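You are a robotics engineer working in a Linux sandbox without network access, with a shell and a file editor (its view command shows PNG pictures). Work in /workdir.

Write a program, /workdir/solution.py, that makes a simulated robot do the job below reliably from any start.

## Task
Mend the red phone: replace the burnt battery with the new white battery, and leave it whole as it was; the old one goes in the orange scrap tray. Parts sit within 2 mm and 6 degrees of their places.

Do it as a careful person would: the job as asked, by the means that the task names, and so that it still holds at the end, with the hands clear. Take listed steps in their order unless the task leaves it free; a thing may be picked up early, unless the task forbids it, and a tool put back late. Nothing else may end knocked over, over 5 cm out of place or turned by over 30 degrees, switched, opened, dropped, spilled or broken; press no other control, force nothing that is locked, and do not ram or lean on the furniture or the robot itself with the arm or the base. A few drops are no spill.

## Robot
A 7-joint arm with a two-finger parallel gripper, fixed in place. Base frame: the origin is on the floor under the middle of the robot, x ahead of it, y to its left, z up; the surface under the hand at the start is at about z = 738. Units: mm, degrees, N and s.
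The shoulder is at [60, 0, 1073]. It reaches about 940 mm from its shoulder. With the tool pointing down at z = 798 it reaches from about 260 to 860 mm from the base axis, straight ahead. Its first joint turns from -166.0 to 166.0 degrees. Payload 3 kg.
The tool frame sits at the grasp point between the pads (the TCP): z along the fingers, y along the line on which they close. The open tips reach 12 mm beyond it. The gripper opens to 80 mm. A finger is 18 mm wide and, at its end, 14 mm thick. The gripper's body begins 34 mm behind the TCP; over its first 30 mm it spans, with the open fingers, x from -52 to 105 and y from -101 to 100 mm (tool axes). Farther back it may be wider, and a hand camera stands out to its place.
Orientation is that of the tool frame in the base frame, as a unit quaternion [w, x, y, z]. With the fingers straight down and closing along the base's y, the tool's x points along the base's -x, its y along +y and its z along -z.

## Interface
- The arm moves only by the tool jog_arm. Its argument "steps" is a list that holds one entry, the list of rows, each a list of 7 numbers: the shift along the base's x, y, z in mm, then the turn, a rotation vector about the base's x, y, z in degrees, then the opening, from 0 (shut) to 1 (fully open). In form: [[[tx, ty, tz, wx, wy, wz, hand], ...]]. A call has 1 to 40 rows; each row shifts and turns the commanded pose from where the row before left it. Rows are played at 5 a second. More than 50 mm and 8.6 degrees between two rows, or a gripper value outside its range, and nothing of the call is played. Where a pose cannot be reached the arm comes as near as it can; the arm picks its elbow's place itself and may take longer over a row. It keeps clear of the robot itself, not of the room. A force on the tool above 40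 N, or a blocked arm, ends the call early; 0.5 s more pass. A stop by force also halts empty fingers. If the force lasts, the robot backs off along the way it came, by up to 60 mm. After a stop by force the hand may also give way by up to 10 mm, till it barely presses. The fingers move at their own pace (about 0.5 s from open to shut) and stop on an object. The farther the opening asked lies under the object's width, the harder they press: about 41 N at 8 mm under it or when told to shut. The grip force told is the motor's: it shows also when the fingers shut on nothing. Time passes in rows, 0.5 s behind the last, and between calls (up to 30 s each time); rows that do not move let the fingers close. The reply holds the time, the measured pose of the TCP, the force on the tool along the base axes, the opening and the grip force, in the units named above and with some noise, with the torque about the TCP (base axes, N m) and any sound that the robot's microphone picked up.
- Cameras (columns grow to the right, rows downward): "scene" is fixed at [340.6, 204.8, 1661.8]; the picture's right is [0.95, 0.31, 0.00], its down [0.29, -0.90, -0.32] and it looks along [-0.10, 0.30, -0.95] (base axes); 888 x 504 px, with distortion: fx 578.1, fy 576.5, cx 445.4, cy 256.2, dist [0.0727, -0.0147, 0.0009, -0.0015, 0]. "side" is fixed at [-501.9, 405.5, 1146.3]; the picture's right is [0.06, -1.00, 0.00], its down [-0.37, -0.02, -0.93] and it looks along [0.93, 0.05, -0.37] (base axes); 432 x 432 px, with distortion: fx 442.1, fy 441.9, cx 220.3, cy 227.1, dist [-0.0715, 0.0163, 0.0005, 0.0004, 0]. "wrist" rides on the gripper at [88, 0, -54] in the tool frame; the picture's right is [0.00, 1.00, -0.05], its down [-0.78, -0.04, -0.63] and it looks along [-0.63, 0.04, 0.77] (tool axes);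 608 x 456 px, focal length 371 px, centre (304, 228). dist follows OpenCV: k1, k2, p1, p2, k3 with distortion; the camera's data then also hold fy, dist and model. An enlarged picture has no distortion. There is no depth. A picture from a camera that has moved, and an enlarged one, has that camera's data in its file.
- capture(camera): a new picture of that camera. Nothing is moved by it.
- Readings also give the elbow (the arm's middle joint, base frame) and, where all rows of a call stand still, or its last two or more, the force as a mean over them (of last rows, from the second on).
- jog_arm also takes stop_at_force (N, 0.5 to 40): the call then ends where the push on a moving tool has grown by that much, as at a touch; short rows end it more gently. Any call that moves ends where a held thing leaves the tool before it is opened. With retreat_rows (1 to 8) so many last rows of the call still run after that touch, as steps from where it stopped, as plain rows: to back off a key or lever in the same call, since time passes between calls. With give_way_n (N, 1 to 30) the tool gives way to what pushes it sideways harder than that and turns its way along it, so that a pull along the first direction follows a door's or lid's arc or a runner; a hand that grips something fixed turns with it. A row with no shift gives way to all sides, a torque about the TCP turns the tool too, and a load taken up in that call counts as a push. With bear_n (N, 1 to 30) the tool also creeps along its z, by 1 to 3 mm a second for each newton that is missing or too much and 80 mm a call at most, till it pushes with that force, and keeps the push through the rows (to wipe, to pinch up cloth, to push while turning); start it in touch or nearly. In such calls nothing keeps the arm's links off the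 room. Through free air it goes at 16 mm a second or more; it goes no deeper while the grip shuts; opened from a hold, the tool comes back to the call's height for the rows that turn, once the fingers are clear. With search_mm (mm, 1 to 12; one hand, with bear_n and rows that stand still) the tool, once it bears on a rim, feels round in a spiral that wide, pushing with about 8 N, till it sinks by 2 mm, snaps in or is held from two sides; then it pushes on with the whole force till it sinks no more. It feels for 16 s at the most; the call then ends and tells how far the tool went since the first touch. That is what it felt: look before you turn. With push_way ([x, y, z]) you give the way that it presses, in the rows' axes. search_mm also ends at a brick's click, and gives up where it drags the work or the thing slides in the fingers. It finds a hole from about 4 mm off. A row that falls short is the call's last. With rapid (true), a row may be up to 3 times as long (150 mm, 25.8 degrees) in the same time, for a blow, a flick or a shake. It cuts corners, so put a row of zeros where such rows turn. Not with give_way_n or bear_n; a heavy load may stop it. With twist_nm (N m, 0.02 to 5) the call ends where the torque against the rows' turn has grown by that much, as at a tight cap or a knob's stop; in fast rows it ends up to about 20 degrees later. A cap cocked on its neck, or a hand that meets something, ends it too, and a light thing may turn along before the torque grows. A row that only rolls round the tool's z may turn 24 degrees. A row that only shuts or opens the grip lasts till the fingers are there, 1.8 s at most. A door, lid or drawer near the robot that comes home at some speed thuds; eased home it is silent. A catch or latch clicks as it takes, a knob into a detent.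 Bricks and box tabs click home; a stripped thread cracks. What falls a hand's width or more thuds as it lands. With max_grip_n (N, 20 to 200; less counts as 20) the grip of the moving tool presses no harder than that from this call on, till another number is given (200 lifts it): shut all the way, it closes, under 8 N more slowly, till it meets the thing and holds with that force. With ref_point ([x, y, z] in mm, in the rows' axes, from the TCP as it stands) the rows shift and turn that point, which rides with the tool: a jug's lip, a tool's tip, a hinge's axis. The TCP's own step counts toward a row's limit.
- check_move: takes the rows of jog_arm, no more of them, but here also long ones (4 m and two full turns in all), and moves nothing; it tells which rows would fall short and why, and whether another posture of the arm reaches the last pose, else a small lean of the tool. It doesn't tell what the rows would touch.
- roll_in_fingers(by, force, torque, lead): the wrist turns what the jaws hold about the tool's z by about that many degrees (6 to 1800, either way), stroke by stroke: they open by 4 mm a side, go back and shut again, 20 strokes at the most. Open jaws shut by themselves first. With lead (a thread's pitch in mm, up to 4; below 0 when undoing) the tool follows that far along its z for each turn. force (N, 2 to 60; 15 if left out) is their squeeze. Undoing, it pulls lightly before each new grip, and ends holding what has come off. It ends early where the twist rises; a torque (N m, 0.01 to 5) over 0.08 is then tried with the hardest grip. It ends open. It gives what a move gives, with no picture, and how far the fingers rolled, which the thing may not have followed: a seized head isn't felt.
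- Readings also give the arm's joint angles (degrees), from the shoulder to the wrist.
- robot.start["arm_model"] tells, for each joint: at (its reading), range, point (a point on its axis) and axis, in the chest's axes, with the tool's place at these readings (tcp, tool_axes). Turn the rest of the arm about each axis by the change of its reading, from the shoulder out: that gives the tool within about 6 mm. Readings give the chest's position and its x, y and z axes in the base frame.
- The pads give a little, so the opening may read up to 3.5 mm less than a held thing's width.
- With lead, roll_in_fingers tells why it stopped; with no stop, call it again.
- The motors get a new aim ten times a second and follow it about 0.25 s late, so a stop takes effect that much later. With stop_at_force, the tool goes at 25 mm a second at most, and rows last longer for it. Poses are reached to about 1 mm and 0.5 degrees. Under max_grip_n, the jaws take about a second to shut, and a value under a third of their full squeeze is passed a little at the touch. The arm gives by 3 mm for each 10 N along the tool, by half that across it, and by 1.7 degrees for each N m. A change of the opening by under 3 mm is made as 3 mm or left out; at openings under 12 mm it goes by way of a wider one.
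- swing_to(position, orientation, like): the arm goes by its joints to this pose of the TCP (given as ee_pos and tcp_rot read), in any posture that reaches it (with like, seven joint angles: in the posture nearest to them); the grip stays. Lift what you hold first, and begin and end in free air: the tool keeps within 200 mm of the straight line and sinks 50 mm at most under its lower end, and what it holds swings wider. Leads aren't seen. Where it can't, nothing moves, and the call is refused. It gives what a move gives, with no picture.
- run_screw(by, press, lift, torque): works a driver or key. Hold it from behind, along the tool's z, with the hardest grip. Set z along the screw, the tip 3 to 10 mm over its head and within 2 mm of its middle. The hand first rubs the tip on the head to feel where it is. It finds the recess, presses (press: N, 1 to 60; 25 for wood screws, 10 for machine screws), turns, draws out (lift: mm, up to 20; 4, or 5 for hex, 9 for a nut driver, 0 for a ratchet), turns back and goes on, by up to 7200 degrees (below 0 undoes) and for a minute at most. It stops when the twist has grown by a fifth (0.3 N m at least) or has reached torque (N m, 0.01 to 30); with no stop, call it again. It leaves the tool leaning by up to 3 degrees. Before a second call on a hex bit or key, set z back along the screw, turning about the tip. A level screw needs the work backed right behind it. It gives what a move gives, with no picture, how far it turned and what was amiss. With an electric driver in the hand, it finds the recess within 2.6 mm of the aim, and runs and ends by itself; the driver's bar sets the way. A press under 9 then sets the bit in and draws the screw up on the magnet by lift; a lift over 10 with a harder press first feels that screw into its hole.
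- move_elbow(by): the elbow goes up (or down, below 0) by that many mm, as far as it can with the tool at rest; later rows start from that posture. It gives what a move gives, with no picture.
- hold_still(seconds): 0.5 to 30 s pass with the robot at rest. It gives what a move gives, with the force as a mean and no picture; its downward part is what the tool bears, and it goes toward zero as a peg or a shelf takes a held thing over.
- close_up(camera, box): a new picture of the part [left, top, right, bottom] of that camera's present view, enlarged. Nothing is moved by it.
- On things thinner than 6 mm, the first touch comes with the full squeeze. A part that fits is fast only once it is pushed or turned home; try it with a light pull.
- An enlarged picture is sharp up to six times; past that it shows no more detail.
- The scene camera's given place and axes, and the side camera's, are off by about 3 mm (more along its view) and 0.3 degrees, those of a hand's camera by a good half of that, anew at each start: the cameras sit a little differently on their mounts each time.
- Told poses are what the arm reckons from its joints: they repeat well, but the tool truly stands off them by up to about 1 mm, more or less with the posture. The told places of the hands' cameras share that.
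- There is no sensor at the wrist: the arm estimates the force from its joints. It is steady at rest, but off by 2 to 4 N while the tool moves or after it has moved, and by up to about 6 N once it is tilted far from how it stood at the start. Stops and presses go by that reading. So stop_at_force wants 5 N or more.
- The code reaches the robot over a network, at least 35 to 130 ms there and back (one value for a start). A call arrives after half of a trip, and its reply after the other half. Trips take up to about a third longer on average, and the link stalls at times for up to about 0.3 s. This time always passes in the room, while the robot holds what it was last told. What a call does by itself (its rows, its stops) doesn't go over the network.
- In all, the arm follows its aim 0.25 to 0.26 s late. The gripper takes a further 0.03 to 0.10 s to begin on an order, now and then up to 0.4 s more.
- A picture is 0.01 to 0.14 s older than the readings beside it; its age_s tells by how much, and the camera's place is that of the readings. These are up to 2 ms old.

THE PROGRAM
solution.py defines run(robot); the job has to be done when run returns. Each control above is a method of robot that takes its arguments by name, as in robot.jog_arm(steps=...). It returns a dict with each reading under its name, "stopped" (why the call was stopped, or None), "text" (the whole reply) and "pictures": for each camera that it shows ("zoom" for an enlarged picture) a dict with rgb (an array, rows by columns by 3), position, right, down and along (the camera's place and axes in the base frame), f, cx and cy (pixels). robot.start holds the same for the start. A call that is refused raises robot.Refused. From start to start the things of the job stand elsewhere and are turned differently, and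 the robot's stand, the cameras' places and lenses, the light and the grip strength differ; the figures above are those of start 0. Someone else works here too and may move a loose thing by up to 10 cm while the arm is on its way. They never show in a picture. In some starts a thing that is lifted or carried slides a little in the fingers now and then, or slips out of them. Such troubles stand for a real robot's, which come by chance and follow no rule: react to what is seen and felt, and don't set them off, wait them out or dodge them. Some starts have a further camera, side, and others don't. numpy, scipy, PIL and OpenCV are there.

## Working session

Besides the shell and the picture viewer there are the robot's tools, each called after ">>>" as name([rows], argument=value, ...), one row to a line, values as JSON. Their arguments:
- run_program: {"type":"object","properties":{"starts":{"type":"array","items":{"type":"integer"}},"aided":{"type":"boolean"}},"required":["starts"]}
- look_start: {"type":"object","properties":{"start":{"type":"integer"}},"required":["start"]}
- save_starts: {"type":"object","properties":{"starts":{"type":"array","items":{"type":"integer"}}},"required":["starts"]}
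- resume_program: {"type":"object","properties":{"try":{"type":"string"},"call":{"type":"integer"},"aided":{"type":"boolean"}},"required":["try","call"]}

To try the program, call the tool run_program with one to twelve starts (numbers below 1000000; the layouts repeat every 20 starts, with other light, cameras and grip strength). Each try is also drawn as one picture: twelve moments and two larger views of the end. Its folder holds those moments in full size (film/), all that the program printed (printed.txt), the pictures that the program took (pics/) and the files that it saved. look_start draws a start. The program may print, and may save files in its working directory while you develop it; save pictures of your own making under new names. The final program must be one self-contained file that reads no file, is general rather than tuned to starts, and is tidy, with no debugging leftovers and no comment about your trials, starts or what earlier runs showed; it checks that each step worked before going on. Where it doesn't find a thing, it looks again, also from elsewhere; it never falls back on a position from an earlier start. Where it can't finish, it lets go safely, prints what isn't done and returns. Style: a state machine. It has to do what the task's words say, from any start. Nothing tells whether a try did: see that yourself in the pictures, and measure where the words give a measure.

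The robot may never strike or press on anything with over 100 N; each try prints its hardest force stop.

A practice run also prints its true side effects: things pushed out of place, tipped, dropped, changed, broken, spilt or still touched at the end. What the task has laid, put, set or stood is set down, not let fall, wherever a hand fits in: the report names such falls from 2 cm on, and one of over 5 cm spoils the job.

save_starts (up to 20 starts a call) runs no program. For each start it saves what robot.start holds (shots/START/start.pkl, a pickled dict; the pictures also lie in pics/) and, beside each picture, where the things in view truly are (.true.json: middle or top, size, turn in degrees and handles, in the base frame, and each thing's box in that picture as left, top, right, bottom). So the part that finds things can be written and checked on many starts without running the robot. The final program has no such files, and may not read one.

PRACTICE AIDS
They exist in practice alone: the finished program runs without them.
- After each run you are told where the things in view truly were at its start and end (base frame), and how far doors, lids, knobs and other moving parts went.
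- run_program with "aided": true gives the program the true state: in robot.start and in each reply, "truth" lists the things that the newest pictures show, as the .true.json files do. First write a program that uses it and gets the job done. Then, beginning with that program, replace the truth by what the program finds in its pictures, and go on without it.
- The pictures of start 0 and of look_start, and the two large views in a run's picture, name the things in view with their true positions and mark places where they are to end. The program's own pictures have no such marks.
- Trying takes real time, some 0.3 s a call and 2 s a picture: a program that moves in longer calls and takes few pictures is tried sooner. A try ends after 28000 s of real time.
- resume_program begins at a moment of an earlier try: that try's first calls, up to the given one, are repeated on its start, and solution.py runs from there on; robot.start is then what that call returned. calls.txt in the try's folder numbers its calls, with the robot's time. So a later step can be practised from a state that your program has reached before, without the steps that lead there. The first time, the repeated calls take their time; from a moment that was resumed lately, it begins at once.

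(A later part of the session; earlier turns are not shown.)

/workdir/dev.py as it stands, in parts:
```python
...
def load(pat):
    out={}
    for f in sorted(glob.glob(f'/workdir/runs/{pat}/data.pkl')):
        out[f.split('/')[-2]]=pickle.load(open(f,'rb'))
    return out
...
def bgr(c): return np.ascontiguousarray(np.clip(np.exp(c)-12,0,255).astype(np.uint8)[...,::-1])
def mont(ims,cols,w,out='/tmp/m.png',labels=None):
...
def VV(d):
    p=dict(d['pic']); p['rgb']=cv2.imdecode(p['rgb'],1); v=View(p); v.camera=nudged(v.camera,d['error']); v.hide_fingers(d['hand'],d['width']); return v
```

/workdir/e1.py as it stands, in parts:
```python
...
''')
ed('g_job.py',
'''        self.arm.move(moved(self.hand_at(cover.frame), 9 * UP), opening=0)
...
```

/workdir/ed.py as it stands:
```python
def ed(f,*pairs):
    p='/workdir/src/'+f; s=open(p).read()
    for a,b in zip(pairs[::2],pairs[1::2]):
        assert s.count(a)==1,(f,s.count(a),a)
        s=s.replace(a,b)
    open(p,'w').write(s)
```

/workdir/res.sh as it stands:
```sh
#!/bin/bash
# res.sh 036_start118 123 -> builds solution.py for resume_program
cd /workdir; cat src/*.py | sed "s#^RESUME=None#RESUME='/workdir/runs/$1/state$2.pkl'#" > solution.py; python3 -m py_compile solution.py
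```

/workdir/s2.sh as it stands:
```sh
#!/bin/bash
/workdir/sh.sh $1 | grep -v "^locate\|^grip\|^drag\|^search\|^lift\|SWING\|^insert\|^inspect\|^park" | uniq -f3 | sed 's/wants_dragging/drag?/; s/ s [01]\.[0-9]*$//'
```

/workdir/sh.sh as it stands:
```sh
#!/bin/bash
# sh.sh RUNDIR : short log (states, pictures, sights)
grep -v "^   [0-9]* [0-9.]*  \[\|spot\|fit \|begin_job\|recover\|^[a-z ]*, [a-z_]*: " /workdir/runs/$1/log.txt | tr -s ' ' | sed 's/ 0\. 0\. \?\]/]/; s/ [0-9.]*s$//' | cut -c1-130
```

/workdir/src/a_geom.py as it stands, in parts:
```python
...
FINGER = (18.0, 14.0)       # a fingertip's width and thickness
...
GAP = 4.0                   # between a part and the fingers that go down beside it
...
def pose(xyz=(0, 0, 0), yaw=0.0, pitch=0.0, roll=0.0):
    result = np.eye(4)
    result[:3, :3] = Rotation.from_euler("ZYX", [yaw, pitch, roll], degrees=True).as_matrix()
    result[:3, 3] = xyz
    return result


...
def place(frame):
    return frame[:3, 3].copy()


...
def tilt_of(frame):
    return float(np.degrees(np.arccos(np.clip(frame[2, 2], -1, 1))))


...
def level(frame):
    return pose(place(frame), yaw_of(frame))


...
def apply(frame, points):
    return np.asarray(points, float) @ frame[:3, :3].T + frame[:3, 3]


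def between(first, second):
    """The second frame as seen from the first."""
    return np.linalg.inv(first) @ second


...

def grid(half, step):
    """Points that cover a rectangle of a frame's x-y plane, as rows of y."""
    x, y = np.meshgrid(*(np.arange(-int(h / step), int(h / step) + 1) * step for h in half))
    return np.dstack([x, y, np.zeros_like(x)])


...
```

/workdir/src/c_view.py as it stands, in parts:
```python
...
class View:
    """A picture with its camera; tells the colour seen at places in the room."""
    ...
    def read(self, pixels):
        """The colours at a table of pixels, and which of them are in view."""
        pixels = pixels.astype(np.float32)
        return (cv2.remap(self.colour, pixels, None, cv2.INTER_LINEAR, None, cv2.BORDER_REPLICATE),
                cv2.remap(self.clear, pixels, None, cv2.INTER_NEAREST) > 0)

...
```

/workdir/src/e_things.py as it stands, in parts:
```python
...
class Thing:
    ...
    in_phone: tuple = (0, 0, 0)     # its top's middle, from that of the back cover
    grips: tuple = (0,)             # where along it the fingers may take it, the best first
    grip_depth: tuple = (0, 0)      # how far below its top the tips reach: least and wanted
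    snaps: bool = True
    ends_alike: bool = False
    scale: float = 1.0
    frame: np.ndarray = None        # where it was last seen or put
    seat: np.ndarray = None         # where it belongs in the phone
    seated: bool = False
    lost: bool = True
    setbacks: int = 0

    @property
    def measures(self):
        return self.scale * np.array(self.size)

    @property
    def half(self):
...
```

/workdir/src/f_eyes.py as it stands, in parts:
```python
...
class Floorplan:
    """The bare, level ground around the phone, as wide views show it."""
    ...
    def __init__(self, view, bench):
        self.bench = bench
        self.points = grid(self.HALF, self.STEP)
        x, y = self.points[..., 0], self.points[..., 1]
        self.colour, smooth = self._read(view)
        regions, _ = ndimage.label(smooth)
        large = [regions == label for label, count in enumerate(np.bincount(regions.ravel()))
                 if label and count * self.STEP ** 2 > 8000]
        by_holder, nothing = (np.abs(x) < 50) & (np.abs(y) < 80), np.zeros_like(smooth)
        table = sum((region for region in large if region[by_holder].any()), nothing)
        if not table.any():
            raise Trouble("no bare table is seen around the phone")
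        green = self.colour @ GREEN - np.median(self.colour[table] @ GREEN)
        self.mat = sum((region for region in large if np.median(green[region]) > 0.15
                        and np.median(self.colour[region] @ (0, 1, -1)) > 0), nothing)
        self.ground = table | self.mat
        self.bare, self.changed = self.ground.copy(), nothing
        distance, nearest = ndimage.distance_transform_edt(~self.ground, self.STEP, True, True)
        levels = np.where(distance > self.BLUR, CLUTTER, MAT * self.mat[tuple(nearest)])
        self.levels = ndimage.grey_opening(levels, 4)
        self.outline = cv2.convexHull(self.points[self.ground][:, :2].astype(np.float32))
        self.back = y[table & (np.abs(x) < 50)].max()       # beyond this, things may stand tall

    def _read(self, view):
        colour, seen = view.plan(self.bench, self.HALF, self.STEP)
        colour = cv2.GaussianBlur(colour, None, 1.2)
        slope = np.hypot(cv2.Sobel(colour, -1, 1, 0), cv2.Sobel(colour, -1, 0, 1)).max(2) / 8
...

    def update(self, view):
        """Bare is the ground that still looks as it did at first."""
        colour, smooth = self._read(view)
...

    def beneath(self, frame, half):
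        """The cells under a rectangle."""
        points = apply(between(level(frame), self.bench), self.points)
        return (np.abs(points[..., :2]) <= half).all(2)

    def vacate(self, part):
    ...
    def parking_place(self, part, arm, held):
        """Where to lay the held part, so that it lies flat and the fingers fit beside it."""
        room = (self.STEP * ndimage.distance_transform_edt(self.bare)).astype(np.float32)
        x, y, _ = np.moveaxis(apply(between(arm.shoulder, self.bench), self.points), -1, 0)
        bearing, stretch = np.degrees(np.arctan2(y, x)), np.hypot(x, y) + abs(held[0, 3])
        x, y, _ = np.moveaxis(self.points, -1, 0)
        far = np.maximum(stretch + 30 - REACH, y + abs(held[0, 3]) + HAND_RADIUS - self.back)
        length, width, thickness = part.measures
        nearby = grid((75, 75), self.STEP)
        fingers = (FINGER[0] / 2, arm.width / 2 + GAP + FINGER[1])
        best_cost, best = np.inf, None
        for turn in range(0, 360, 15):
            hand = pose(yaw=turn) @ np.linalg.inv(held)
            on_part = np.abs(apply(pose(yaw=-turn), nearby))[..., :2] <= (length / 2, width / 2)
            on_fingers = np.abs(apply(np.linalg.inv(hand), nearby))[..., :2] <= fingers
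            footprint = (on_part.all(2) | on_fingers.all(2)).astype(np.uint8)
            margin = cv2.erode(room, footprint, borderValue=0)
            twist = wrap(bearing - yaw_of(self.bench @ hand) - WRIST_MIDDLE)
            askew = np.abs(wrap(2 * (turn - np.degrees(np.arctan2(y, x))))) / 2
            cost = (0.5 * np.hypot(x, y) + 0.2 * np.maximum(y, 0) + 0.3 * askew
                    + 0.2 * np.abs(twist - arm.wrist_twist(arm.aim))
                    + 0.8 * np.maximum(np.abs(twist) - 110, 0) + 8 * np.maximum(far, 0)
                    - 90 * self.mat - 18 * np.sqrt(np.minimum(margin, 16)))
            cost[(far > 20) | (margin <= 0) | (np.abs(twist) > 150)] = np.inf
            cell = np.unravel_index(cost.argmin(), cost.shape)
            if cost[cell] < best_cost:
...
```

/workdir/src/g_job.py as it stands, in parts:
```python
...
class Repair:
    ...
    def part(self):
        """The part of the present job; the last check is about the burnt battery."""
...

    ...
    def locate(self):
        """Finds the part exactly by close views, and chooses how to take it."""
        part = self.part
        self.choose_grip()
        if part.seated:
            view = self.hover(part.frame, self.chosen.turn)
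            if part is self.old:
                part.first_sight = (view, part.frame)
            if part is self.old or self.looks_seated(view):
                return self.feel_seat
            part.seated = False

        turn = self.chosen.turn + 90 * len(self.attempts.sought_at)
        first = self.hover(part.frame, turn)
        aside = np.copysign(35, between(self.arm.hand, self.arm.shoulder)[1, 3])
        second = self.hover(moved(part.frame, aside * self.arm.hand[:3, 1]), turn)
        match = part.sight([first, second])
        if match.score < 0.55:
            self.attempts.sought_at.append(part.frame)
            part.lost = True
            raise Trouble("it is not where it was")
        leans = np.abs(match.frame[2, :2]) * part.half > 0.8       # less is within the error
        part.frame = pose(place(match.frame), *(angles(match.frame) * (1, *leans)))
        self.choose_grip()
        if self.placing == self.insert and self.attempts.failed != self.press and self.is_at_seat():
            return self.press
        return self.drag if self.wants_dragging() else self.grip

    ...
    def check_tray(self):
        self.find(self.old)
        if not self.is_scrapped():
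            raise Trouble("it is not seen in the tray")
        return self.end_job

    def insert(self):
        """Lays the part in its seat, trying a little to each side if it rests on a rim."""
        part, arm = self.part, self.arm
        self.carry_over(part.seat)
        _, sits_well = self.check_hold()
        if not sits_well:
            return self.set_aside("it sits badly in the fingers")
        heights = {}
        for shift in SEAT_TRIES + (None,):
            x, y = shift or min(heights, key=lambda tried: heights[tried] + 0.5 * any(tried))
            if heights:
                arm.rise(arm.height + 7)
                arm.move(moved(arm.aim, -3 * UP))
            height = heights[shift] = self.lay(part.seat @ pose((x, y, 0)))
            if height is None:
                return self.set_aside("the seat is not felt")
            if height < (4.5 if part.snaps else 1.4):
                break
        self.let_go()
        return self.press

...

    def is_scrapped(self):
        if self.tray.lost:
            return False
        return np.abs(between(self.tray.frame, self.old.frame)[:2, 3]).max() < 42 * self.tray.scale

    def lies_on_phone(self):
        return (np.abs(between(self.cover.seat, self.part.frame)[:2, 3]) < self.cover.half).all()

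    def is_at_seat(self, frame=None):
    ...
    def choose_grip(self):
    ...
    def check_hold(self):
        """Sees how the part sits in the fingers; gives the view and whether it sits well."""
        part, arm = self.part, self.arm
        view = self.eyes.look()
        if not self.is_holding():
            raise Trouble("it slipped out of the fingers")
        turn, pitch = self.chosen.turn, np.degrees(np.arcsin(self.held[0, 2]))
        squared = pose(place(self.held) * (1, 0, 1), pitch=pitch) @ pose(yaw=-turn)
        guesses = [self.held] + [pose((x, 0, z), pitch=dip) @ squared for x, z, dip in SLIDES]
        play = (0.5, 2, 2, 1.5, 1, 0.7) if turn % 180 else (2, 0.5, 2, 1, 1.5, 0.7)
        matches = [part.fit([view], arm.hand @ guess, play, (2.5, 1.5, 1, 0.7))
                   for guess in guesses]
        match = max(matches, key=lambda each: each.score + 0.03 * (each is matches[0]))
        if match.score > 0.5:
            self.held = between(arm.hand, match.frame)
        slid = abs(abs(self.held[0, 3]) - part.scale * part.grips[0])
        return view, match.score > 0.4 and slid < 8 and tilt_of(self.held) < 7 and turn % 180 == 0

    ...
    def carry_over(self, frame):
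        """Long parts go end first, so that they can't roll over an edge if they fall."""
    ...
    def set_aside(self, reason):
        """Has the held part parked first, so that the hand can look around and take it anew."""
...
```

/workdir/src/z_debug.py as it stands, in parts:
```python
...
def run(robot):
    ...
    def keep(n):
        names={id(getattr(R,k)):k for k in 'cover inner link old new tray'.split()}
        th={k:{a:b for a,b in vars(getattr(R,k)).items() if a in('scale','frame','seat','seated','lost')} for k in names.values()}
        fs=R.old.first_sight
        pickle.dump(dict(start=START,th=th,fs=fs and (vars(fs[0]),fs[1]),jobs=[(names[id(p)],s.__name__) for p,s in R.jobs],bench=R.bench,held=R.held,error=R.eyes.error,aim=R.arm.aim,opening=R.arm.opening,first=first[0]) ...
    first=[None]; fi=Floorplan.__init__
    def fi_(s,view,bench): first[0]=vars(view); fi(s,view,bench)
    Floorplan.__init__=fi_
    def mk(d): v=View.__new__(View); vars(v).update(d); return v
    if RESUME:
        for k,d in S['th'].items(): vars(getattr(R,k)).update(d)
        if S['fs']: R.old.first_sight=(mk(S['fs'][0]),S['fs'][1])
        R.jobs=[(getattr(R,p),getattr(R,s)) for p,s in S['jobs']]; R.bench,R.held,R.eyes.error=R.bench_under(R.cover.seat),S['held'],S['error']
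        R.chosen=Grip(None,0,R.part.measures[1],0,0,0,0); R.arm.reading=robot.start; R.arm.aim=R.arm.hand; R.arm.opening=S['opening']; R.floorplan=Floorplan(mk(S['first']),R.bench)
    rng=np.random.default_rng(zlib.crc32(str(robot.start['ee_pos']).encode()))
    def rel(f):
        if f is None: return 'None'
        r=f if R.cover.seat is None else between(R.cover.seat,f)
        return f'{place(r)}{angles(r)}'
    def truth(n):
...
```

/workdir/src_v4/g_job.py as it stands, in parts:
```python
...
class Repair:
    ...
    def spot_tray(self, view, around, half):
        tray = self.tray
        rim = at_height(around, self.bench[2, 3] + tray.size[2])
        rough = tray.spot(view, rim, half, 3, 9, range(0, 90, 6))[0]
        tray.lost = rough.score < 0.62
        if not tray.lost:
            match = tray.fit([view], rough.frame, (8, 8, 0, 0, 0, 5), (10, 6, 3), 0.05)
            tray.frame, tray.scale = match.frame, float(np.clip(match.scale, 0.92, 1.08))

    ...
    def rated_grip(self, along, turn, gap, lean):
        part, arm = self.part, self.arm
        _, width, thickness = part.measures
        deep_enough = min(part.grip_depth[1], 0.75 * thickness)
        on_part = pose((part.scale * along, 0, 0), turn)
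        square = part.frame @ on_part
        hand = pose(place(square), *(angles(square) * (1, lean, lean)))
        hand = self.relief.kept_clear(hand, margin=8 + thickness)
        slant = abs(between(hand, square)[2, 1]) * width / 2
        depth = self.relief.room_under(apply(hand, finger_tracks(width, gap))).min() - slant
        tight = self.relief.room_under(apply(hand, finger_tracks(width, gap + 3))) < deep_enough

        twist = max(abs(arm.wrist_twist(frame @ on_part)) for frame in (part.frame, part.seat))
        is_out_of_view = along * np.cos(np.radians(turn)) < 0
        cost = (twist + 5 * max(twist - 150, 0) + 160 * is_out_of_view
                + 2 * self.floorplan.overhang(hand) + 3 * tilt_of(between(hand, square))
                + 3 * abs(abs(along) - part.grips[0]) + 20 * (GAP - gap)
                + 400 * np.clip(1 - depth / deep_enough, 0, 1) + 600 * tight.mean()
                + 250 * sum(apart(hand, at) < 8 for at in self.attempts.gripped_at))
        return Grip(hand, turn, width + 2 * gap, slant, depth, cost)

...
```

```bash
cd /workdir && ./s2.sh 049_start169 | cut -c1-150; tail -3 runs/049_start169/log.txt | cut -c1-150
```

```text
 3 PIC 0 T[-29.6 -57.4 -15.7][1.1] tilt 20 
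 sight battery 0.88 [-29. -58.9 -23. ][ 0.2 -0.4 20.7]
 drag? False [-29. -58.9 -23. ][ 90.2 -18.6 0. ] open 65.3 slant 0.0 depth 4.6 cost 299
 16 PIC 3 T[-28.9 -58.2 0.3][0.1] tilt 20 
 check_hold [0. 0.4 3.5][-90.3 0. 1.7] False
 19 PIC 4 T[ 3.2 0.7 18.3][0.1] tilt 0 
 check_hold [-0.9 -0. 4. ][-90. 0.2 1.1] False
white battery: it sits badly in the fingers
 21 PIC 5 T[-102.7 -161.7 18.3][0.1] tilt 0 
 check_hold [0.1 0.1 3.3][-90.4 -0.1 1.9] False
 lay white battery 0.1
 30 PIC 6 T[-102. -162.4 -29.7][0.1] tilt 0 
 sight battery 0.88 [-101.9 -162.3 -29.9][-0.3 -0.1 0. ]
 drag? False [-101.9 -162.3 -29.9][89.7] open 65.3 slant 0.0 depth 5.8 cost 305
 40 PIC 8 T[-102.7 -163.1 -14.7][0.1] tilt 0 
 check_hold [-0.2 0.2 3.6][-90. -0.2 0.6] False
 43 PIC 9 T[ 3.9 0. 17.3][0.1] tilt 0 
 check_hold [-0.1 -0.1 3.6][-89.8 0. 0.4] False
white battery: it sits badly in the fingers
 45 PIC 10 T[ -97.7 -161. 17.3][0.1] tilt 0 
 check_hold [ 0. -0.1 3.6][-89.9 -0.3 0.7] False
 lay white battery 0.3
 55 PIC 11 T[ -99.1 -162.4 -29.7][0.1] tilt 0 
 sight battery 0.87 [ -98.5 -162.1 -30.1][ 0. -0.1 0.1]
 drag? False [ -98.5 -162.1 -30.1][90.] open 65.3 slant 0.0 depth 5.6 cost 304
 68 PIC 13 T[ -99.1 -162.4 -13.7][0.1] tilt 0 
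 check_hold [ 0.4 -0.1 4.2][-90.1 -0.1 0.2] False
 71 PIC 14 T[ 3.9 0. 17.3][0.1] tilt 0 
 check_hold [ 0. -0.2 4.5][-90. 0.2 -0.1] False
white battery: it sits badly in the fingers
 73 PIC 15 T[ -97.7 -162.4 17.3][0.1] tilt 0 
 check_hold [0.5 0.1 4.1][-90.2 -0.2 0.5] False
 lay white battery 0.0
 83 PIC 16 T[ -97.7 -162.4 -29.7][0.1] tilt 0 
 sight battery 0.89 [ -97.4 -162.9 -29.6][ 0.2 -0.2 -0.1]
 drag? False [ -97.4 -162.9 -29.6][90.2] open 65.3 slant 0.0 depth 6.1 cost 304
 94 PIC 18 T[ -98.4 -163.1 -14.7][0.1] tilt 0 
 check_hold [0.1 0.1 3.4][-89.6] False
 97 PIC 19 T[ 2.5 0. 17.3][0.1] tilt 0 
 check_hold [-0. 0. 3.4][-89.5 0.3 -0.3] False
white battery: it sits badly in the fingers
 99 PIC 20 T[ -98.4 -161.7 17.3][0.1] tilt 0 
 check_hold [0.8 0.1 2.7][-89.8 -0.1 0.2] False
 lay white battery -0.2
 109 PIC 21 T[ -97.7 -162.4 -29.7][0.1] tilt 0 
 sight battery 0.90 [ -97.5 -162.3 -29.9][ 0.1 -0.3 0.1]
 drag? False [ -97.5 -162.3 -29.9][90.1] open 65.3 slant 0.0 depth 5.8 cost 304
 123 PIC 23 T[ -98.4 -163.1 -14.7][0.1] tilt 0 
 check_hold [-0.2 0.1 3.5][-90.2 -0.4 0.3] False
 126 PIC 24 T[ 3.2 0.7 18.3][0.1] tilt 0 
 check_hold [-0.4 0. 3.6][-90.2 -0.1 0.1] False
white battery: it sits badly in the fingers
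 128 PIC 25 T[-102. -162.4 17.3][0.1] tilt 0 
 check_hold [-0.1 0.1 3.5][-90.3 -0.4 0.4] False
 lay white battery 0.3
 140 PIC 26 T[-102. -162.4 -29.7][0.1] tilt 0 
 sight battery 0.90 [-101.7 -162.7 -30. ][ 0.2 -0.2 -0. ]
 drag? False [-101.7 -162.7 -30. ][90.2] open 65.3 slant 0.0 depth 5.7 cost 304
 151 PIC 28 T[-102.7 -163.1 -14.7][0.1] tilt 0 
 check_hold [-0.4 0.2 3.8][-90. -0. 0.4] False
 154 PIC 29 T[ 2.5 0. 17.3][0.1] tilt 0 
 check_hold [-0.8 0.1 4.3][-89.9 0.2 0.1] False
white battery: it sits badly in the fingers
 156 PIC 30 T[-101.9 -161. 17.3][0.1] tilt 0 
 check_hold [-0.4 0.2 4. ][-90. -0.2 0.4] False
 lay white battery 0.4
 169 PIC 31 T[-101.9 -161. -29.7][0.1] tilt 0 
 sight battery 0.89 [-101.5 -161.1 -29.7][-0.2 -0.3 -0. ]
 drag? False [-101.5 -161.1 -29.7][89.8] open 65.3 slant 0.0 depth 6.0 cost 304
 180 PIC 33 T[-101.3 -161.7 -13.7][0.1] tilt 0 
 check_hold [-0.3 -0.1 3.6][-89.8 -0.1 0.7] False
 183 PIC 34 T[ 2.5 0. 17.3][0.1] tilt 0 
 check_hold [-0.5 0.1 4.1][-89.6 0.1 0.1] False
white battery: it sits badly in the fingers
 185 PIC 35 T[-102. -162.4 17.3][0.1] tilt 0 
 check_hold [-0.5 0. 3.9][-89.8 -0.2 0.4] False
 lay white battery 0.3
 194 PIC 36 T[-102.7 -161.7 -29.7][0.1] tilt 0 
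 sight battery 0.89 [-102.3 -161.8 -30.1][-0.3 -0.3 0.2]
 drag? False [-102.3 -161.8 -30.1][89.7] open 65.3 slant 0.0 depth 5.6 cost 305
 205 PIC 38 T[-103.4 -162.3 -14.7][0.1] tilt 0 
 check_hold [ 0. -0.1 3.6][-89.9 -0.2 0.4] False
 208 PIC 39 T[ 3.2 -0.7 17.3][0.1] tilt 0 
 check_hold [-0.2 -0.1 3.8][-89.8 -0. 0.2] False
white battery: it sits badly in the fingers
 210 PIC 40 T[-102.7 -161.7 17.3][0.1] tilt 0 
 check_hold [0. 0.2 3.7][-90. -0.3 0.6] False
 lay white battery 0.0
 223 PIC 41 T[-102. -162.4 -29.7][0.1] tilt 0 
 sight battery 0.91 [-101.2 -162.3 -30. ][-0. -0.1 0.1]
 drag? False [-101.2 -162.3 -30. ][90.] open 65.3 slant 0.0 depth 5.7 cost 304
 234 PIC 43 T[-102. -162.4 -14.7][0.1] tilt 0 
 check_hold [-0.2 0.2 3.9][-90.2 -0.1 0.2] False
 237 PIC 44 T[ 3.2 -0.7 18.3][0.1] tilt 0 
 check_hold [-0.8 0.2 4.2][-90.1 -0. -0.2] False
white battery: it sits badly in the fingers
 239 PIC 45 T[-102.7 -161.7 17.3][0.1] tilt 0 
 check_hold [-0.2 0.3 3.9][-90.3 -0.3 0.2] False
 lay white battery 0.2
 249 PIC 46 T[-102. -162.4 -29.7][0.1] tilt 0 
 sight battery 0.90 [-101.2 -162.1 -30. ][ 0.1 -0.2 0.1]
 drag? False [-101.2 -162.1 -30. ][90.1] open 65.3 slant 0.0 depth 5.7 cost 304
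 259 PIC 48 T[-102. -162.4 -13.7][0.1] tilt 0 
 check_hold [0. 0.1 3.7][-89.9 -0.1 0.5] False
 262 PIC 49 T[ 3.2 -0.7 18.3][0.1] tilt 0 
 check_hold [-0.3 0.1 3.9][-89.7 0.1 0. ] False
white battery: it sits badly in the fingers
 264 PIC 50 T[-102. -162.4 17.3][0.1] tilt 0 
 check_hold [-0.3 -0.1 4.1][-89.9 -0.2 0.4] False
 lay white battery 0.6
 276 PIC 51 T[-102. -162.4 -29.7][0.1] tilt 0 
 sight battery 0.90 [-101.6 -162.6 -30.1][-0.2 -0.2 0.1]
 drag? False [-101.6 -162.6 -30.1][89.8] open 65.3 slant 0.0 depth 5.6 cost 304
 286 PIC 53 T[-102. -162.4 -14.7][0.1] tilt 0 
 check_hold [0.3 0.3 4.4][-90. -0. 0.4] False
 289 PIC 54 T[ 3.9 0. 17.3][0.1] tilt 0 
 check_hold [-0. 0. 4.3][-89.9 0.2 0.1] False
white battery: it sits badly in the fingers
 291 PIC 55 T[ -97.7 -162.4 17.3][0.1] tilt 0 
 check_hold [0.6 0.1 4.2][-90.1 -0. 0.5] False
 lay white battery -0.1
 304 PIC 56 T[ -98.4 -161.7 -29.7][0.1] tilt 0 
 sight battery 0.88 [ -97.7 -162.5 -29.9][ 0.1 -0.1 -0. ]
 drag? False [ -97.7 -162.5 -29.9][90.1] open 65.3 slant 0.0 depth 5.8 cost 304
 316 PIC 58 T[ -97.7 -162.4 -13.7][0.1] tilt 0 
 check_hold [0.7 0.1 4. ][-90.1 -0.1 0.4] False
 319 PIC 59 T[ 3.2 -0.7 17.3][0.1] tilt 0 
 check_hold [0.3 0.1 3.5][-89.9 0. -0. ] False
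white battery: it sits badly in the fingers
 321 PIC 60 T[ -97.7 -162.4 18.3][0.1] tilt 0 
 check_hold [0.7 0.1 3.6][-90.1 -0.3 0.4] False
 lay white battery 0.2
 333 PIC 61 T[ -97.7 -162.4 -29.7][0.1] tilt 0 
 sight battery 0.89 [ -97.4 -162.2 -29.9][ 0.1 -0.1 -0. ]
 drag? False [ -97.4 -162.2 -29.9][90.1] open 65.3 slant 0.0 depth 5.8 cost 304
 344 PIC 63 T[ -98.4 -161.7 -14.7][0.1] tilt 0 
 check_hold [0.3 0.1 3.9][-90.3 -0. 0.3] False
 347 PIC 64 T[ 3.2 0.7 17.3][0.1] tilt 0 
 check_hold [ 0.2 -0.1 3.8][-90.2 0.1 -0. ] False
white battery: it sits badly in the fingers
 349 PIC 65 T[ -98.4 -161.7 17.3][0.1] tilt 0 
 check_hold [0.5 0.1 4.1][-90.4 -0.2 0.4] False
 lay white battery 0.7
 359 PIC 66 T[ -97. -163.2 -29.7][0.1] tilt 0 
 sight battery 0.90 [ -97. -162.8 -30.2][-0.2 -0.3 0.2]
 drag? False [ -97. -162.8 -30.2][89.8] open 65.3 slant 0.0 depth 5.5 cost 304
 371 PIC 68 T[ -97.8 -163.9 -14.7][0.1] tilt 0 
 check_hold [0.4 0.1 4.3][-89.9 -0.1 0.4] False
 374 PIC 69 T[ 2.5 0. 17.3][0.1] tilt 0 
 check_hold [0.2 0.3 4.6][-89.8 0.1 -0.1] False
white battery: it sits badly in the fingers
 376 PIC 70 T[ -97.7 -162.4 17.3][0.1] tilt 0 
 check_hold [0.4 0.2 4.5][-89.9 -0.2 0.2] False
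 lay white battery 0.3
 387 PIC 71 T[ -97.7 -162.4 -29.7][0.1] tilt 0 
 sight battery 0.88 [ -97.2 -162.6 -30.2][-0.5 -0.4 0.2]
 drag? False [ -97.2 -162.6 -30.2][89.5] open 65.3 slant 0.0 depth 5.5 cost 304
 399 PIC 73 T[ -97.8 -163.9 -14.7][0.1] tilt 0 
 check_hold [0.4 0.2 4. ][-90.1 -0.2 0.7] False
 402 PIC 74 T[ 2.5 0. 17.3][0.1] tilt 0 
 check_hold [0.3 0.2 4.4][-90. 0. 0.2] False
TROUBLE it sits badly in the fingers
give_up white battery
Not done: insert the white battery, insert the orange ribbon link, insert the black inner cover, insert the red back cover
   406 1079.8  [ 3.1 -0.4 16.2][90.1  0.5  0.1] F [-0.2 -0.6  0.3] w 66.1 0.0 J45,13,31   
   407 1082.3  [ 3.2 -0.2 96.1][90.1  0.5  0.1] F [0.5 0.  0.2] w 66.1 0.1 J36,15,30   
Not done: insert the white battery, insert the orange ribbon link, insert the black inner cover, insert the red back cover
```

```bash
cd /workdir && cat > /tmp/a.py <<'EOF'
from ed import ed
ed('f_eyes.py',
'''        self.levels = ndimage.grey_opening(levels, 4)
''','''        behind_front_edge = np.maximum.accumulate(self.ground)
        self.levels = ndimage.grey_opening(levels * behind_front_edge, 4)
''',
'''            on_part = np.abs(apply(pose(yaw=-turn), nearby))[..., :2] <= (length / 2, width / 2)
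            on_fingers = np.abs(apply(np.linalg.inv(hand), nearby))[..., :2] <= fingers
            footprint = (on_part.all(2) | on_fingers.all(2)).astype(np.uint8)
            margin = cv2.erode(room, footprint, borderValue=0)
''','''            footprint = np.any([within(pose(yaw=turn) @ frame, half, nearby)
                                for frame, half in rectangles], 0)
            margin = cv2.erode(room, footprint.astype(np.uint8), borderValue=0)
''',
'''        length, width, thickness = part.measures
        nearby = grid((75, 75), self.STEP)
        fingers = (FINGER[0] / 2, arm.width / 2 + GAP + FINGER[1])
''','''        _, width, thickness = part.measures
        grips = ((np.linalg.inv(held), arm.width), (pose((part.grips[0], 0, 0)), width))
        rectangles = [(pose(), part.half)] + [(hand, (FINGER[0] / 2, span / 2 + GAP + FINGER[1]))
                                              for hand, span in grips]
        nearby = grid((75, 75), self.STEP)
''',
'''"""Where to lay the held part, so that it lies flat and the fingers fit beside it."""''',
'''"""Where the held part lies flat, with room for the present grip and for the best one."""''',
'''        points = apply(between(level(frame), self.bench), self.points)
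        return (np.abs(points[..., :2]) <= half).all(2)
''','''        return within(between(self.bench, level(frame)), half, self.points)
''')
ed('a_geom.py','''def grid(half, step):''','''def within(frame, half, points):
    """Which points lie over a rectangle of the frame's x-y plane."""
    return (np.abs(apply(np.linalg.inv(frame), points)[..., :2]) <= half).all(-1)


def grid(half, step):''')
ed('g_job.py',' and tilt_of(self.held) < 7 and turn % 180 == 0',' and tilt_of(self.held) < 7',
'''        self.carry_over(part.seat)
''','''        if self.chosen.turn % 180:
            return self.set_aside("it is held by its ends")
        self.carry_over(part.seat)
''',
'''        if self.tray.lost:
            return False
        return np.abs(between(self.tray.frame, self.old.frame)[:2, 3]).max() < 42 * self.tray.scale
''','''        tray = self.tray
        return not tray.lost and within(tray.frame, 42 * tray.scale, place(self.old.frame))
''',
'''        return (np.abs(between(self.cover.seat, self.part.frame)[:2, 3]) < self.cover.half).all()
''','''        return within(self.cover.seat, self.cover.half, place(self.part.frame))
''')
EOF
python3 -c "exec(open('/tmp/a.py').read())"; awk 'length>100' src/[a-y]*.py; ./res.sh 046_start169 223
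```

```text
(no output)
```

>>> resume_program(try="046_start169", call=223, aided=true)

```text
start 169: the program ran to its end; ended at 983 s after 287 calls; force stops 0; side effects: none; picture: runs/050_start169/film.png
truly, at the start (base frame, mm): white battery middle [132.0, 714.0, 751.0], turned 125.0 degrees; red back cover middle [296.0, 638.0, 768.0], turned -44.0 degrees; scrap top [434.0, 524.0, 742.0], turned -37.0 degrees
truly, at the end (base frame, mm): white battery middle [235.0, 617.0, 747.0], turned -45.0 degrees; orange ribbon link middle [168.0, 681.0, 743.0], turned 46.0 degrees; black inner cover middle [331.0, 444.0, 742.0], turned -59.0 degrees; red back cover middle [217.0, 544.0, 743.0], turned -58.0 degrees; burnt battery middle [408.0, 528.0, 744.0], turned -35.0 degrees; scrap top [434.0, 524.0, 742.0], turned -37.0 degrees; green parts mat middle [169.0, 768.0, 743.0], turned -31.0 degrees; orange scrap tray middle [434.0, 524.0, 753.0], turned -37.0 degrees; leaflet middle [500.0, 824.0, 869.0], turned -43.0 degrees; gold aerial block middle [57.0, 889.0, 750.0], turned -36.0 degrees; camera module middle [1.0, 848.0, 751.0], turned -36.0 degrees; red buzzer motor middle [-47.0, 805.0, 751.0], turned -36.0 degrees; narrow blue board middle [83.0, 953.0, 750.0], turned -36.0 degrees; blue parts mat middle [-10.0, 896.0, 743.0], turned -36.0 degrees; square shield can middle [12.0, 922.0, 749.0], turned -36.0 degrees; white headphone jack middle [-103.0, 846.0, 751.0], turned -36.0 degrees
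left 5
```

```bash
cd /workdir && ./s2.sh 050_start169 | cut -c1-150 | head -40; tail -3 runs/050_start169/log.txt | cut -c1-150
```

```text
 3 PIC 0 T[-29.6 -57.4 -15.7][1.1] tilt 20 
 sight battery 0.89 [-28.9 -58.9 -23. ][ 0.3 -0.4 20.7]
 drag? False [-28.9 -58.9 -23. ][ 90.3 -18.6 0. ] open 65.3 slant 0.0 depth 4.6 cost 299
 16 PIC 3 T[-28.9 -58.2 0.3][0.1] tilt 20 
 check_hold [0.7 0.3 3.2][-90.1 -0.3 1.9] True
white battery: it is held by its ends
TROUBLE there is no free place for it
 24 PIC 4 T[-29.6 -57.4 -15.7][0.1] tilt 20 
 sight battery 0.89 [-28.6 -58.7 -22.9][ 0. -0.4 21. ]
 drag? False [-28.6 -58.7 -22.9][ 90. -18.9 -0. ] open 65.3 slant 0.0 depth 4.8 cost 300
 36 PIC 7 T[-28.2 -57.5 0.3][0.1] tilt 20 
 check_hold [-0.7 0. 3.8][-90.1 -0.1 1.2] True
TROUBLE there is no free place for it
 44 PIC 8 T[-29.6 -57.4 -15.7][0.1] tilt 20 
 sight battery 0.86 [-28.8 -58.4 -23. ][-0.4 -0.3 21.4]
 drag? False [-28.8 -58.4 -23. ][ 89.6 -19.3 0. ] open 65.3 slant 0.0 depth 4.7 cost 300
 56 PIC 11 T[-29.6 -57.4 0.3][0.1] tilt 20 
 check_hold [0.3 0.1 2.9][-89.9 0.1 1.8] True
TROUBLE there is no free place for it
 64 PIC 12 T[-29.6 -57.4 -15.7][0.1] tilt 20 
 sight battery 0.85 [-29. -58.1 -23.1][-0.4 -0.3 21.4]
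 drag? False [-29. -58.1 -23.1][ 89.6 -19.3 0. ] open 65.3 slant 0.0 depth 4.6 cost 300
 80 PIC 15 T[-29.6 -57.4 0.3][0.1] tilt 20 
 check_hold [ 0.8 -0.1 4.1][-90.2 0.3 1.9] True
TROUBLE there is no free place for it
 88 PIC 16 T[-30.3 -56.7 -15.7][0.1] tilt 21 
 sight battery 0.87 [-29.4 -57.8 -22.9][-0.3 -0.4 22.1]
 drag? False [-29.4 -57.8 -22.9][ 89.7 -19.9 0. ] open 65.3 slant 0.0 depth 3.9 cost 314
 100 PIC 19 T[-29.6 -57.4 0.3][0.1] tilt 21 
 check_hold [-0.7 0.1 4.1][-89.7 -0.1 1.6] True
TROUBLE there is no free place for it
 108 PIC 20 T[-29.6 -57.4 -15.7][0.1] tilt 21 
 sight battery 0.89 [-29.6 -58.3 -22.9][-0.2 -0.2 21.5]
 drag? False [-29.6 -58.3 -22.9][ 89.8 -19.3 0. ] open 65.3 slant 0.0 depth 4.8 cost 300
 120 PIC 23 T[-29.6 -57.4 0.3][0.1] tilt 21 
 check_hold [0.3 0.1 3.7][-90. 0.1 1.6] True
TROUBLE there is no free place for it
 128 PIC 24 T[-29.6 -57.4 -15.7][0.1] tilt 21 
 sight battery 0.84 [-29.6 -58.1 -23. ][-0.2 -0.1 21.2]
 drag? False [-29.6 -58.1 -23. ][ 89.8 -19.1 0. ] open 65.3 slant 0.0 depth 4.7 cost 300
   286 980.9  [-28.8 -57.3  11.7][ 89.4 -18.8  -0. ] F [ 0.  -0.8  0.4] w 66.1 0.1 J41,-26,17   
   287 983.3  [-28.6 -57.4  91.1][ 89.4 -18.8  -0. ] F [ 1.  -0.4  0.2] w 66.1 0.0 J32,-34,21   
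Not done: park the white battery, insert the white battery, insert the orange ribbon link, insert the black inner cover, insert the red back cover
```

```bash
cd /workdir && cat > /tmp/a.py <<'EOF'
from dev import *
S=pickle.load(open('runs/046_start169/state223.pkl','rb'))
v=View.__new__(View); vars(v).update(S['first'])
fp=Floorplan(v,S['bench'])
D=pickle.load(open('runs/050_start169/data.pkl','rb'))
v=VV(D[0]); fp.update(v)
a=bgr(fp._read(v)[0]); b=a.copy(); b[~fp.bare]//=3
r=np.hypot(*(apply(fp.bench,fp.points)[...,:2]-(60,0)).transpose(2,0,1)); b[np.abs(r-780)<1.5]=(0,0,255)
mont([a,b,cv2.cvtColor((fp.levels*20).astype(np.uint8),8)],3,560)
EOF
python3 -c "exec(open('/tmp/a.py').read())"
```

```text
(no output)
```

View /tmp/m.png

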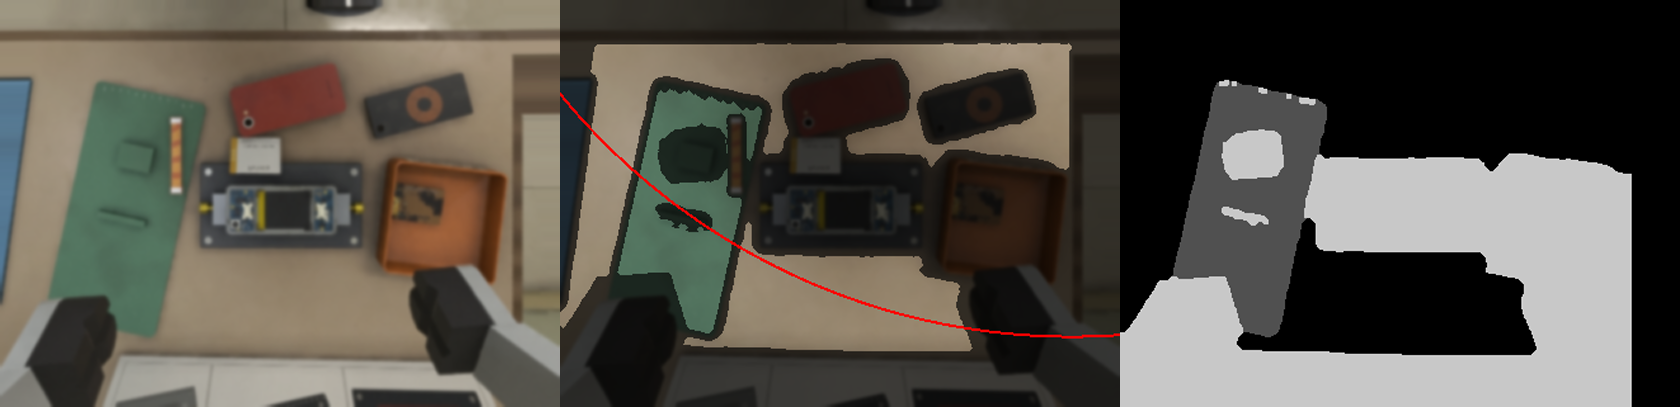

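```bash
cd /workdir && cat > /tmp/a.py <<'EOF'
from ed import ed
ed('e_things.py','''    seated: bool = False
''','''    stand: np.ndarray = None        # where it lay ready to be put in
    seated: bool = False
''')
ed('f_eyes.py','''        best_cost, best = np.inf, None
''','''        best_cost, best = np.inf, part.stand
''')
ed('g_job.py','''        self.carry_over(part.seat)
''','''        if part.stand is None and self.chosen.depth > part.grip_depth[0]:
            part.stand = part.frame
        self.carry_over(part.seat)
''')
ed('z_debug.py',"'seat','seated'","'seat','stand','seated'",
"        if S['fs']:","        if R.new.stand is None: R.new.stand=R.new.frame\n        if S['fs']:")
EOF
python3 -c "exec(open('/tmp/a.py').read())"; awk 'length>100' src/[a-y]*.py; ./res.sh 046_start169 223
```

```text
(no output)
```

>>> resume_program(try="046_start169", call=223, aided=true)

```text
start 169: the program ran to its end; ended at 537 s after 63 calls; force stops 0; side effects: none; picture: runs/051_start169/film.png
truly, at the start (base frame, mm): white battery middle [132.0, 714.0, 751.0], turned 125.0 degrees; red back cover middle [296.0, 638.0, 768.0], turned -44.0 degrees; scrap top [434.0, 524.0, 742.0], turned -37.0 degrees
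truly, at the end (base frame, mm): white battery middle [298.0, 636.0, 766.0], turned -44.0 degrees; orange ribbon link middle [168.0, 681.0, 743.0], turned 46.0 degrees; black inner cover middle [331.0, 444.0, 742.0], turned -59.0 degrees; red back cover middle [217.0, 545.0, 743.0], turned -58.0 degrees; burnt battery middle [408.0, 528.0, 744.0], turned -35.0 degrees; scrap top [434.0, 524.0, 742.0], turned -37.0 degrees; orange scrap tray middle [434.0, 524.0, 753.0], turned -37.0 degrees; green parts mat middle [169.0, 768.0, 743.0], turned -31.0 degrees; leaflet middle [500.0, 824.0, 869.0], turned -43.0 degrees; gold aerial block middle [57.0, 889.0, 750.0], turned -36.0 degrees; camera module middle [1.0, 848.0, 751.0], turned -36.0 degrees; narrow blue board middle [83.0, 953.0, 750.0], turned -36.0 degrees; red buzzer motor middle [-47.0, 805.0, 751.0], turned -36.0 degrees; square shield can middle [12.0, 922.0, 749.0], turned -36.0 degrees; blue parts mat middle [-10.0, 896.0, 743.0], turned -36.0 degrees
left 4
```

```bash
cd /workdir && ./s2.sh 051_start169 | cut -c1-150 | head -30; tail -3 runs/051_start169/log.txt | cut -c1-150
```

```text
 3 PIC 0 T[-29.6 -57.4 -15.7][1.1] tilt 20 
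 sight battery 0.88 [-29. -58.8 -23.1][ 0.2 -0.4 20.7]
 drag? False [-29. -58.8 -23.1][ 90.2 -18.6 0. ] open 65.3 slant 0.0 depth 4.6 cost 299
 15 PIC 3 T[-29.6 -57.4 0.3][0.1] tilt 20 
 check_hold [ 0.7 -0.1 2.8][-89.9 -0.5 1.8] True
white battery: it is held by its ends
 18 PIC 4 T[-170.3 -58.7 18.3][169.1] tilt 1 
 check_hold [0.5 0.1 2.8][-89.9 -0.3 1.9] True
 lay white battery -0.9
 31 PIC 5 T[-171. -59.4 -19.7][169.1] tilt 0 
 sight battery 0.95 [-170.1 -59.4 -19.5][168.8 -0. -0.3]
 drag? False [-170.1 -59.4 -19.5][168.8] open 49.5 slant 0.0 depth 6.2 cost 171
 44 PIC 7 T[-171. -59.4 -3.7][169.1] tilt 0 
 check_hold [0.8 0.3 3.7][0.2 0.3 0.3] True
 47 PIC 8 T[ 2.5 0. 17.3][0.1] tilt 0 
 check_hold [0.7 0.1 3.7][ 0.2 -0.2 -0.1] True
 lay white battery 0.1
press white battery
 63 PIC 9 T[ 2.5 0. -4.7][0.1] tilt 0 
RESUMED JOB DONE
   63 PIC 9 T[ 2.5  0.  -4.7][0.1 0.  0. ] tilt 0 
   fit battery 0.75 [ 3.   0.2 -4.6][-0.2  0.   0. ] s 1.035 0.0s
RESUMED JOB DONE
```

```bash
cd /workdir; ls runs/040_start141/state* runs/040_start143/state* runs/040_start136/state* runs/046_start164/state* | tr '\n' ' '; ./res.sh 040_start143 171
```

```text
runs/040_start136/state135.pkl runs/040_start136/state189.pkl runs/040_start136/state275.pkl runs/040_start136/state328.pkl runs/040_start136/state384.pkl runs/040_start136/state40.pkl runs/040_start136/state451.pkl runs/040_start136/state86.pkl runs/040_start141/state135.pkl runs/040_start141/state162.pkl runs/040_start141/state207.pkl runs/040_start141/state223.pkl runs/040_start141/state253.pkl runs/040_start141/state306.pkl runs/040_start141/state37.pkl runs/040_start141/state86.pkl runs/040_start143/state130.pkl runs/040_start143/state171.pkl runs/040_start143/state256.pkl runs/040_start143/state311.pkl runs/040_start143/state36.pkl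 runs/040_start143/state81.pkl runs/046_start164/state135.pkl runs/046_start164/state181.pkl runs/046_start164/state277.pkl runs/046_start164/state330.pkl runs/046_start164/state37.pkl runs/046_start164/state434.pkl runs/046_start164/state495.pkl runs/046_start164/state89.pkl 
```

>>> resume_program(try="040_start143", call=171, aided=true)

```text
start 143: the program ran to its end; ended at 439 s after 45 calls; force stops 0; side effects: none; picture: runs/052_start143/film.png
truly, at the start (base frame, mm): white battery middle [130.0, 670.0, 758.0], turned -59.0 degrees; red back cover middle [327.0, 518.0, 774.0], turned -51.0 degrees; scrap top [458.0, 383.0, 749.0], turned -51.0 degrees
truly, at the end (base frame, mm): white battery middle [130.0, 670.0, 758.0], turned -59.0 degrees; orange ribbon link middle [161.0, 639.0, 751.0], turned -141.0 degrees; black inner cover middle [211.0, 495.0, 749.0], turned -36.0 degrees; red back cover middle [301.0, 374.0, 751.0], turned -66.0 degrees; burnt battery middle [463.0, 385.0, 752.0], turned -96.0 degrees; scrap top [459.0, 381.0, 749.0], turned -52.0 degrees; orange scrap tray middle [459.0, 381.0, 760.0], turned -52.0 degrees; green parts mat middle [183.0, 698.0, 750.0], turned -60.0 degrees; leaflet middle [556.0, 677.0, 872.0], turned -52.0 degrees
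left 5
```

```bash
cd /workdir && ./s2.sh 052_start143 | cut -c1-150 | head -40; ./res.sh 040_start141 223
```

```text
 5 PIC 0 T[97.3 22.8 -3.1][-19.9] tilt 24 
 sight battery 0.61 [ 97. 23.7 -17.3][-21.1 17.4 -10.3]
 drag? True [ 97. 23.7 -17.3][158.9 -6.9 4.1] open 49.2 slant 2.2 depth -6.1 cost 682
 way_out [-9.3 87.5 0. ]
 21 PIC 5 T[ 91.7 101.8 -30.1][-15.9] tilt 0 
 sight battery 0.97 [ 92.3 102.3 -29.7][-15.8 -0.1 -0.3]
 drag? False [ 92.3 102.3 -29.7][164.2] open 49.2 slant 0.0 depth 5.8 cost 103
 33 PIC 7 T[ 91.7 101.8 -15.1][-15.9] tilt 0 
 check_hold [ 0.6 -0.2 5. ][179.9 0.1 -0.2] True
scrap burnt battery
 36 PIC 8 T[201.1 3.2 15.9][-44.9] tilt 0 
 check_hold [0.7 0.3 5. ][179.9 0.2 -0.1] True
 lay burnt battery 1.0
check_tray burnt battery
 45 PIC 9 T[189.1 21.9 -26.1][-44.9] tilt 0 
RESUMED JOB DONE
```

>>> resume_program(try="040_start141", call=223, aided=true)

```text
start 141: the program ran to its end; ended at 581 s after 51 calls; force stops 0; side effects: none; picture: runs/053_start141/film.png
truly, at the start (base frame, mm): white battery middle [55.0, 666.0, 752.0], turned -36.0 degrees; red back cover middle [245.0, 630.0, 767.0], turned -38.0 degrees; scrap top [389.0, 516.0, 742.0], turned -39.0 degrees; green parts mat middle [78.0, 724.0, 744.0], turned -26.0 degrees; red buzzer motor middle [-147.0, 781.0, 751.0], turned -39.0 degrees
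truly, at the end (base frame, mm): white battery middle [55.0, 666.0, 752.0], turned -36.0 degrees; orange ribbon link middle [88.0, 636.0, 744.0], turned 52.0 degrees; black inner cover middle [330.0, 396.0, 742.0], turned -128.0 degrees; red back cover middle [248.0, 477.0, 744.0], turned -68.0 degrees; burnt battery middle [511.0, 640.0, 745.0], turned 9.0 degrees; scrap top [484.0, 629.0, 742.0], turned -36.0 degrees; green parts mat middle [78.0, 724.0, 744.0], turned -26.0 degrees; gold aerial block middle [-26.0, 867.0, 750.0], turned -39.0 degrees; camera module middle [-91.0, 824.0, 752.0], turned -39.0 degrees; red buzzer motor middle [-147.0, 781.0, 751.0], turned -39.0 degrees; narrow blue board middle [6.0, 936.0, 750.0], turned -39.0 degrees; square shield can middle [-74.0, 906.0, 750.0], turned -39.0 degrees; blue parts mat middle [-100.0, 879.0, 743.0], turned -39.0 degrees; orange flex link middle [-163.0, 883.0, 750.0], turned -39.0 degrees
left 5
```

```bash
cd /workdir && ./s2.sh 053_start141 | cut -c1-150 | head -40
```

```text
 7 PIC 0 T[199.1 17.2 -26.1][45.2] tilt 0 
 sight battery 0.94 [199. 16.6 -26.4][45.3 0.3 -0.7]
 drag? True [199. 16.6 -26.4][-134.7] open 48.8 slant 0.0 depth -21.3 cost 1091
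 way_out [10.5 87.4 0. ]
 19 PIC 3 T[210.3 104.9 -26.1][45.2] tilt 0 
 sight battery 0.96 [210.3 105.3 -25.5][45.2 0.3 -0.1]
 drag? False [195.9 119.6 -25.5][135.2] open 64.4 slant 0.0 depth 9.6 cost 369
TROUBLE the hand met something
 27 PIC 5 T[209.7 105.7 -26.1][45.2] tilt 0 
 sight battery 0.92 [210.1 106.1 -25.8][45. -0.2 -0.2]
 drag? True [210.1 106.1 -25.8][-135.] open 48.8 slant 0.0 depth -20.7 cost 1158
 way_out [-12.5 87.1 0. ]
joints allow a turn about the tool's z of: [30.0, 0.0]
chest position: [0.1, -0.2, 1072.8]
chest axes: [[1.0, 0.0, 0.0001], [0.0, 1.0, 0.0001], [-0.0001, -0.0001, 1.0]]
 37 523.1 ELBOW [217.6 188.9 -25.5][-134.7 -0. 0. ] F [-0.7 -0.2 5.3] w 0.0 25.1 J85,18,-130 SHORT out of reach, approached as far
chest position: [0.1, -0.2, 1072.8]
chest axes: [[1.0, 0.0, 0.0001], [0.0, 1.0, 0.0001], [-0.0001, -0.0001, 1.0]]
TROUBLE a pose was out of reach
 41 PIC 8 T[203.4 172. -26.1][47.2] tilt 0 
 sight battery 0.00 [210.1 106.1 -25.8][45.]
TROUBLE it is not where it was
 49 PIC 11 T[203.4 172. -26.1][47.2] tilt 0 
RESUMED JOB DONE
```

```bash
cd /workdir; cat > /tmp/a.py <<'EOF'
from ed import ed
ed('g_job.py','''    def is_scrapped(self):
        tray = self.tray
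        return not tray.lost and within(tray.frame, 42 * tray.scale, place(self.old.frame))
''','''    def is_scrapped(self, margin=20):
        """Whether the burnt battery's middle is under the tray's rim and that far inside it."""
        tray, middle = self.tray, place(self.old.frame)
        return (not tray.lost and middle[2] < tray.frame[2, 3]
                and within(tray.frame, tray.half - margin, middle))
''',
'''        self.choose_grip()
        if self.placing == self.insert and self.attempts''','''        if part is self.old and self.is_scrapped(margin=6):
            return self.end_job
        self.choose_grip()
        if self.placing == self.insert and self.attempts''',
'''        if not self.is_scrapped():
            self.jobs.append''','''        if not self.is_scrapped(margin=0):
            self.jobs.append''')
EOF
python3 -c "exec(open('/tmp/a.py').read())"; awk 'length>100' src/[a-y]*.py; ./res.sh 040_start141 207
```

```text
(no output)
```

>>> resume_program(try="040_start141", call=207, aided=true)

```text
start 141: the program ran to its end; ended at 492 s after 47 calls; force stops 0; side effects: none; picture: runs/054_start141/film.png
truly, at the start (base frame, mm): white battery middle [55.0, 666.0, 752.0], turned -36.0 degrees; red back cover middle [245.0, 630.0, 767.0], turned -38.0 degrees; scrap top [389.0, 516.0, 742.0], turned -39.0 degrees; green parts mat middle [78.0, 724.0, 744.0], turned -26.0 degrees; red buzzer motor middle [-147.0, 781.0, 751.0], turned -39.0 degrees
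truly, at the end (base frame, mm): white battery middle [55.0, 666.0, 752.0], turned -36.0 degrees; orange ribbon link middle [88.0, 636.0, 744.0], turned 52.0 degrees; black inner cover middle [330.0, 396.0, 742.0], turned -128.0 degrees; red back cover middle [248.0, 477.0, 744.0], turned -68.0 degrees; burnt battery middle [386.0, 511.0, 745.0], turned 7.0 degrees; scrap top [389.0, 512.0, 743.0], turned -38.0 degrees; green parts mat middle [78.0, 724.0, 744.0], turned -26.0 degrees; orange scrap tray middle [389.0, 512.0, 754.0], turned -38.0 degrees; leaflet middle [463.0, 856.0, 863.0], turned -42.0 degrees
left 5
```

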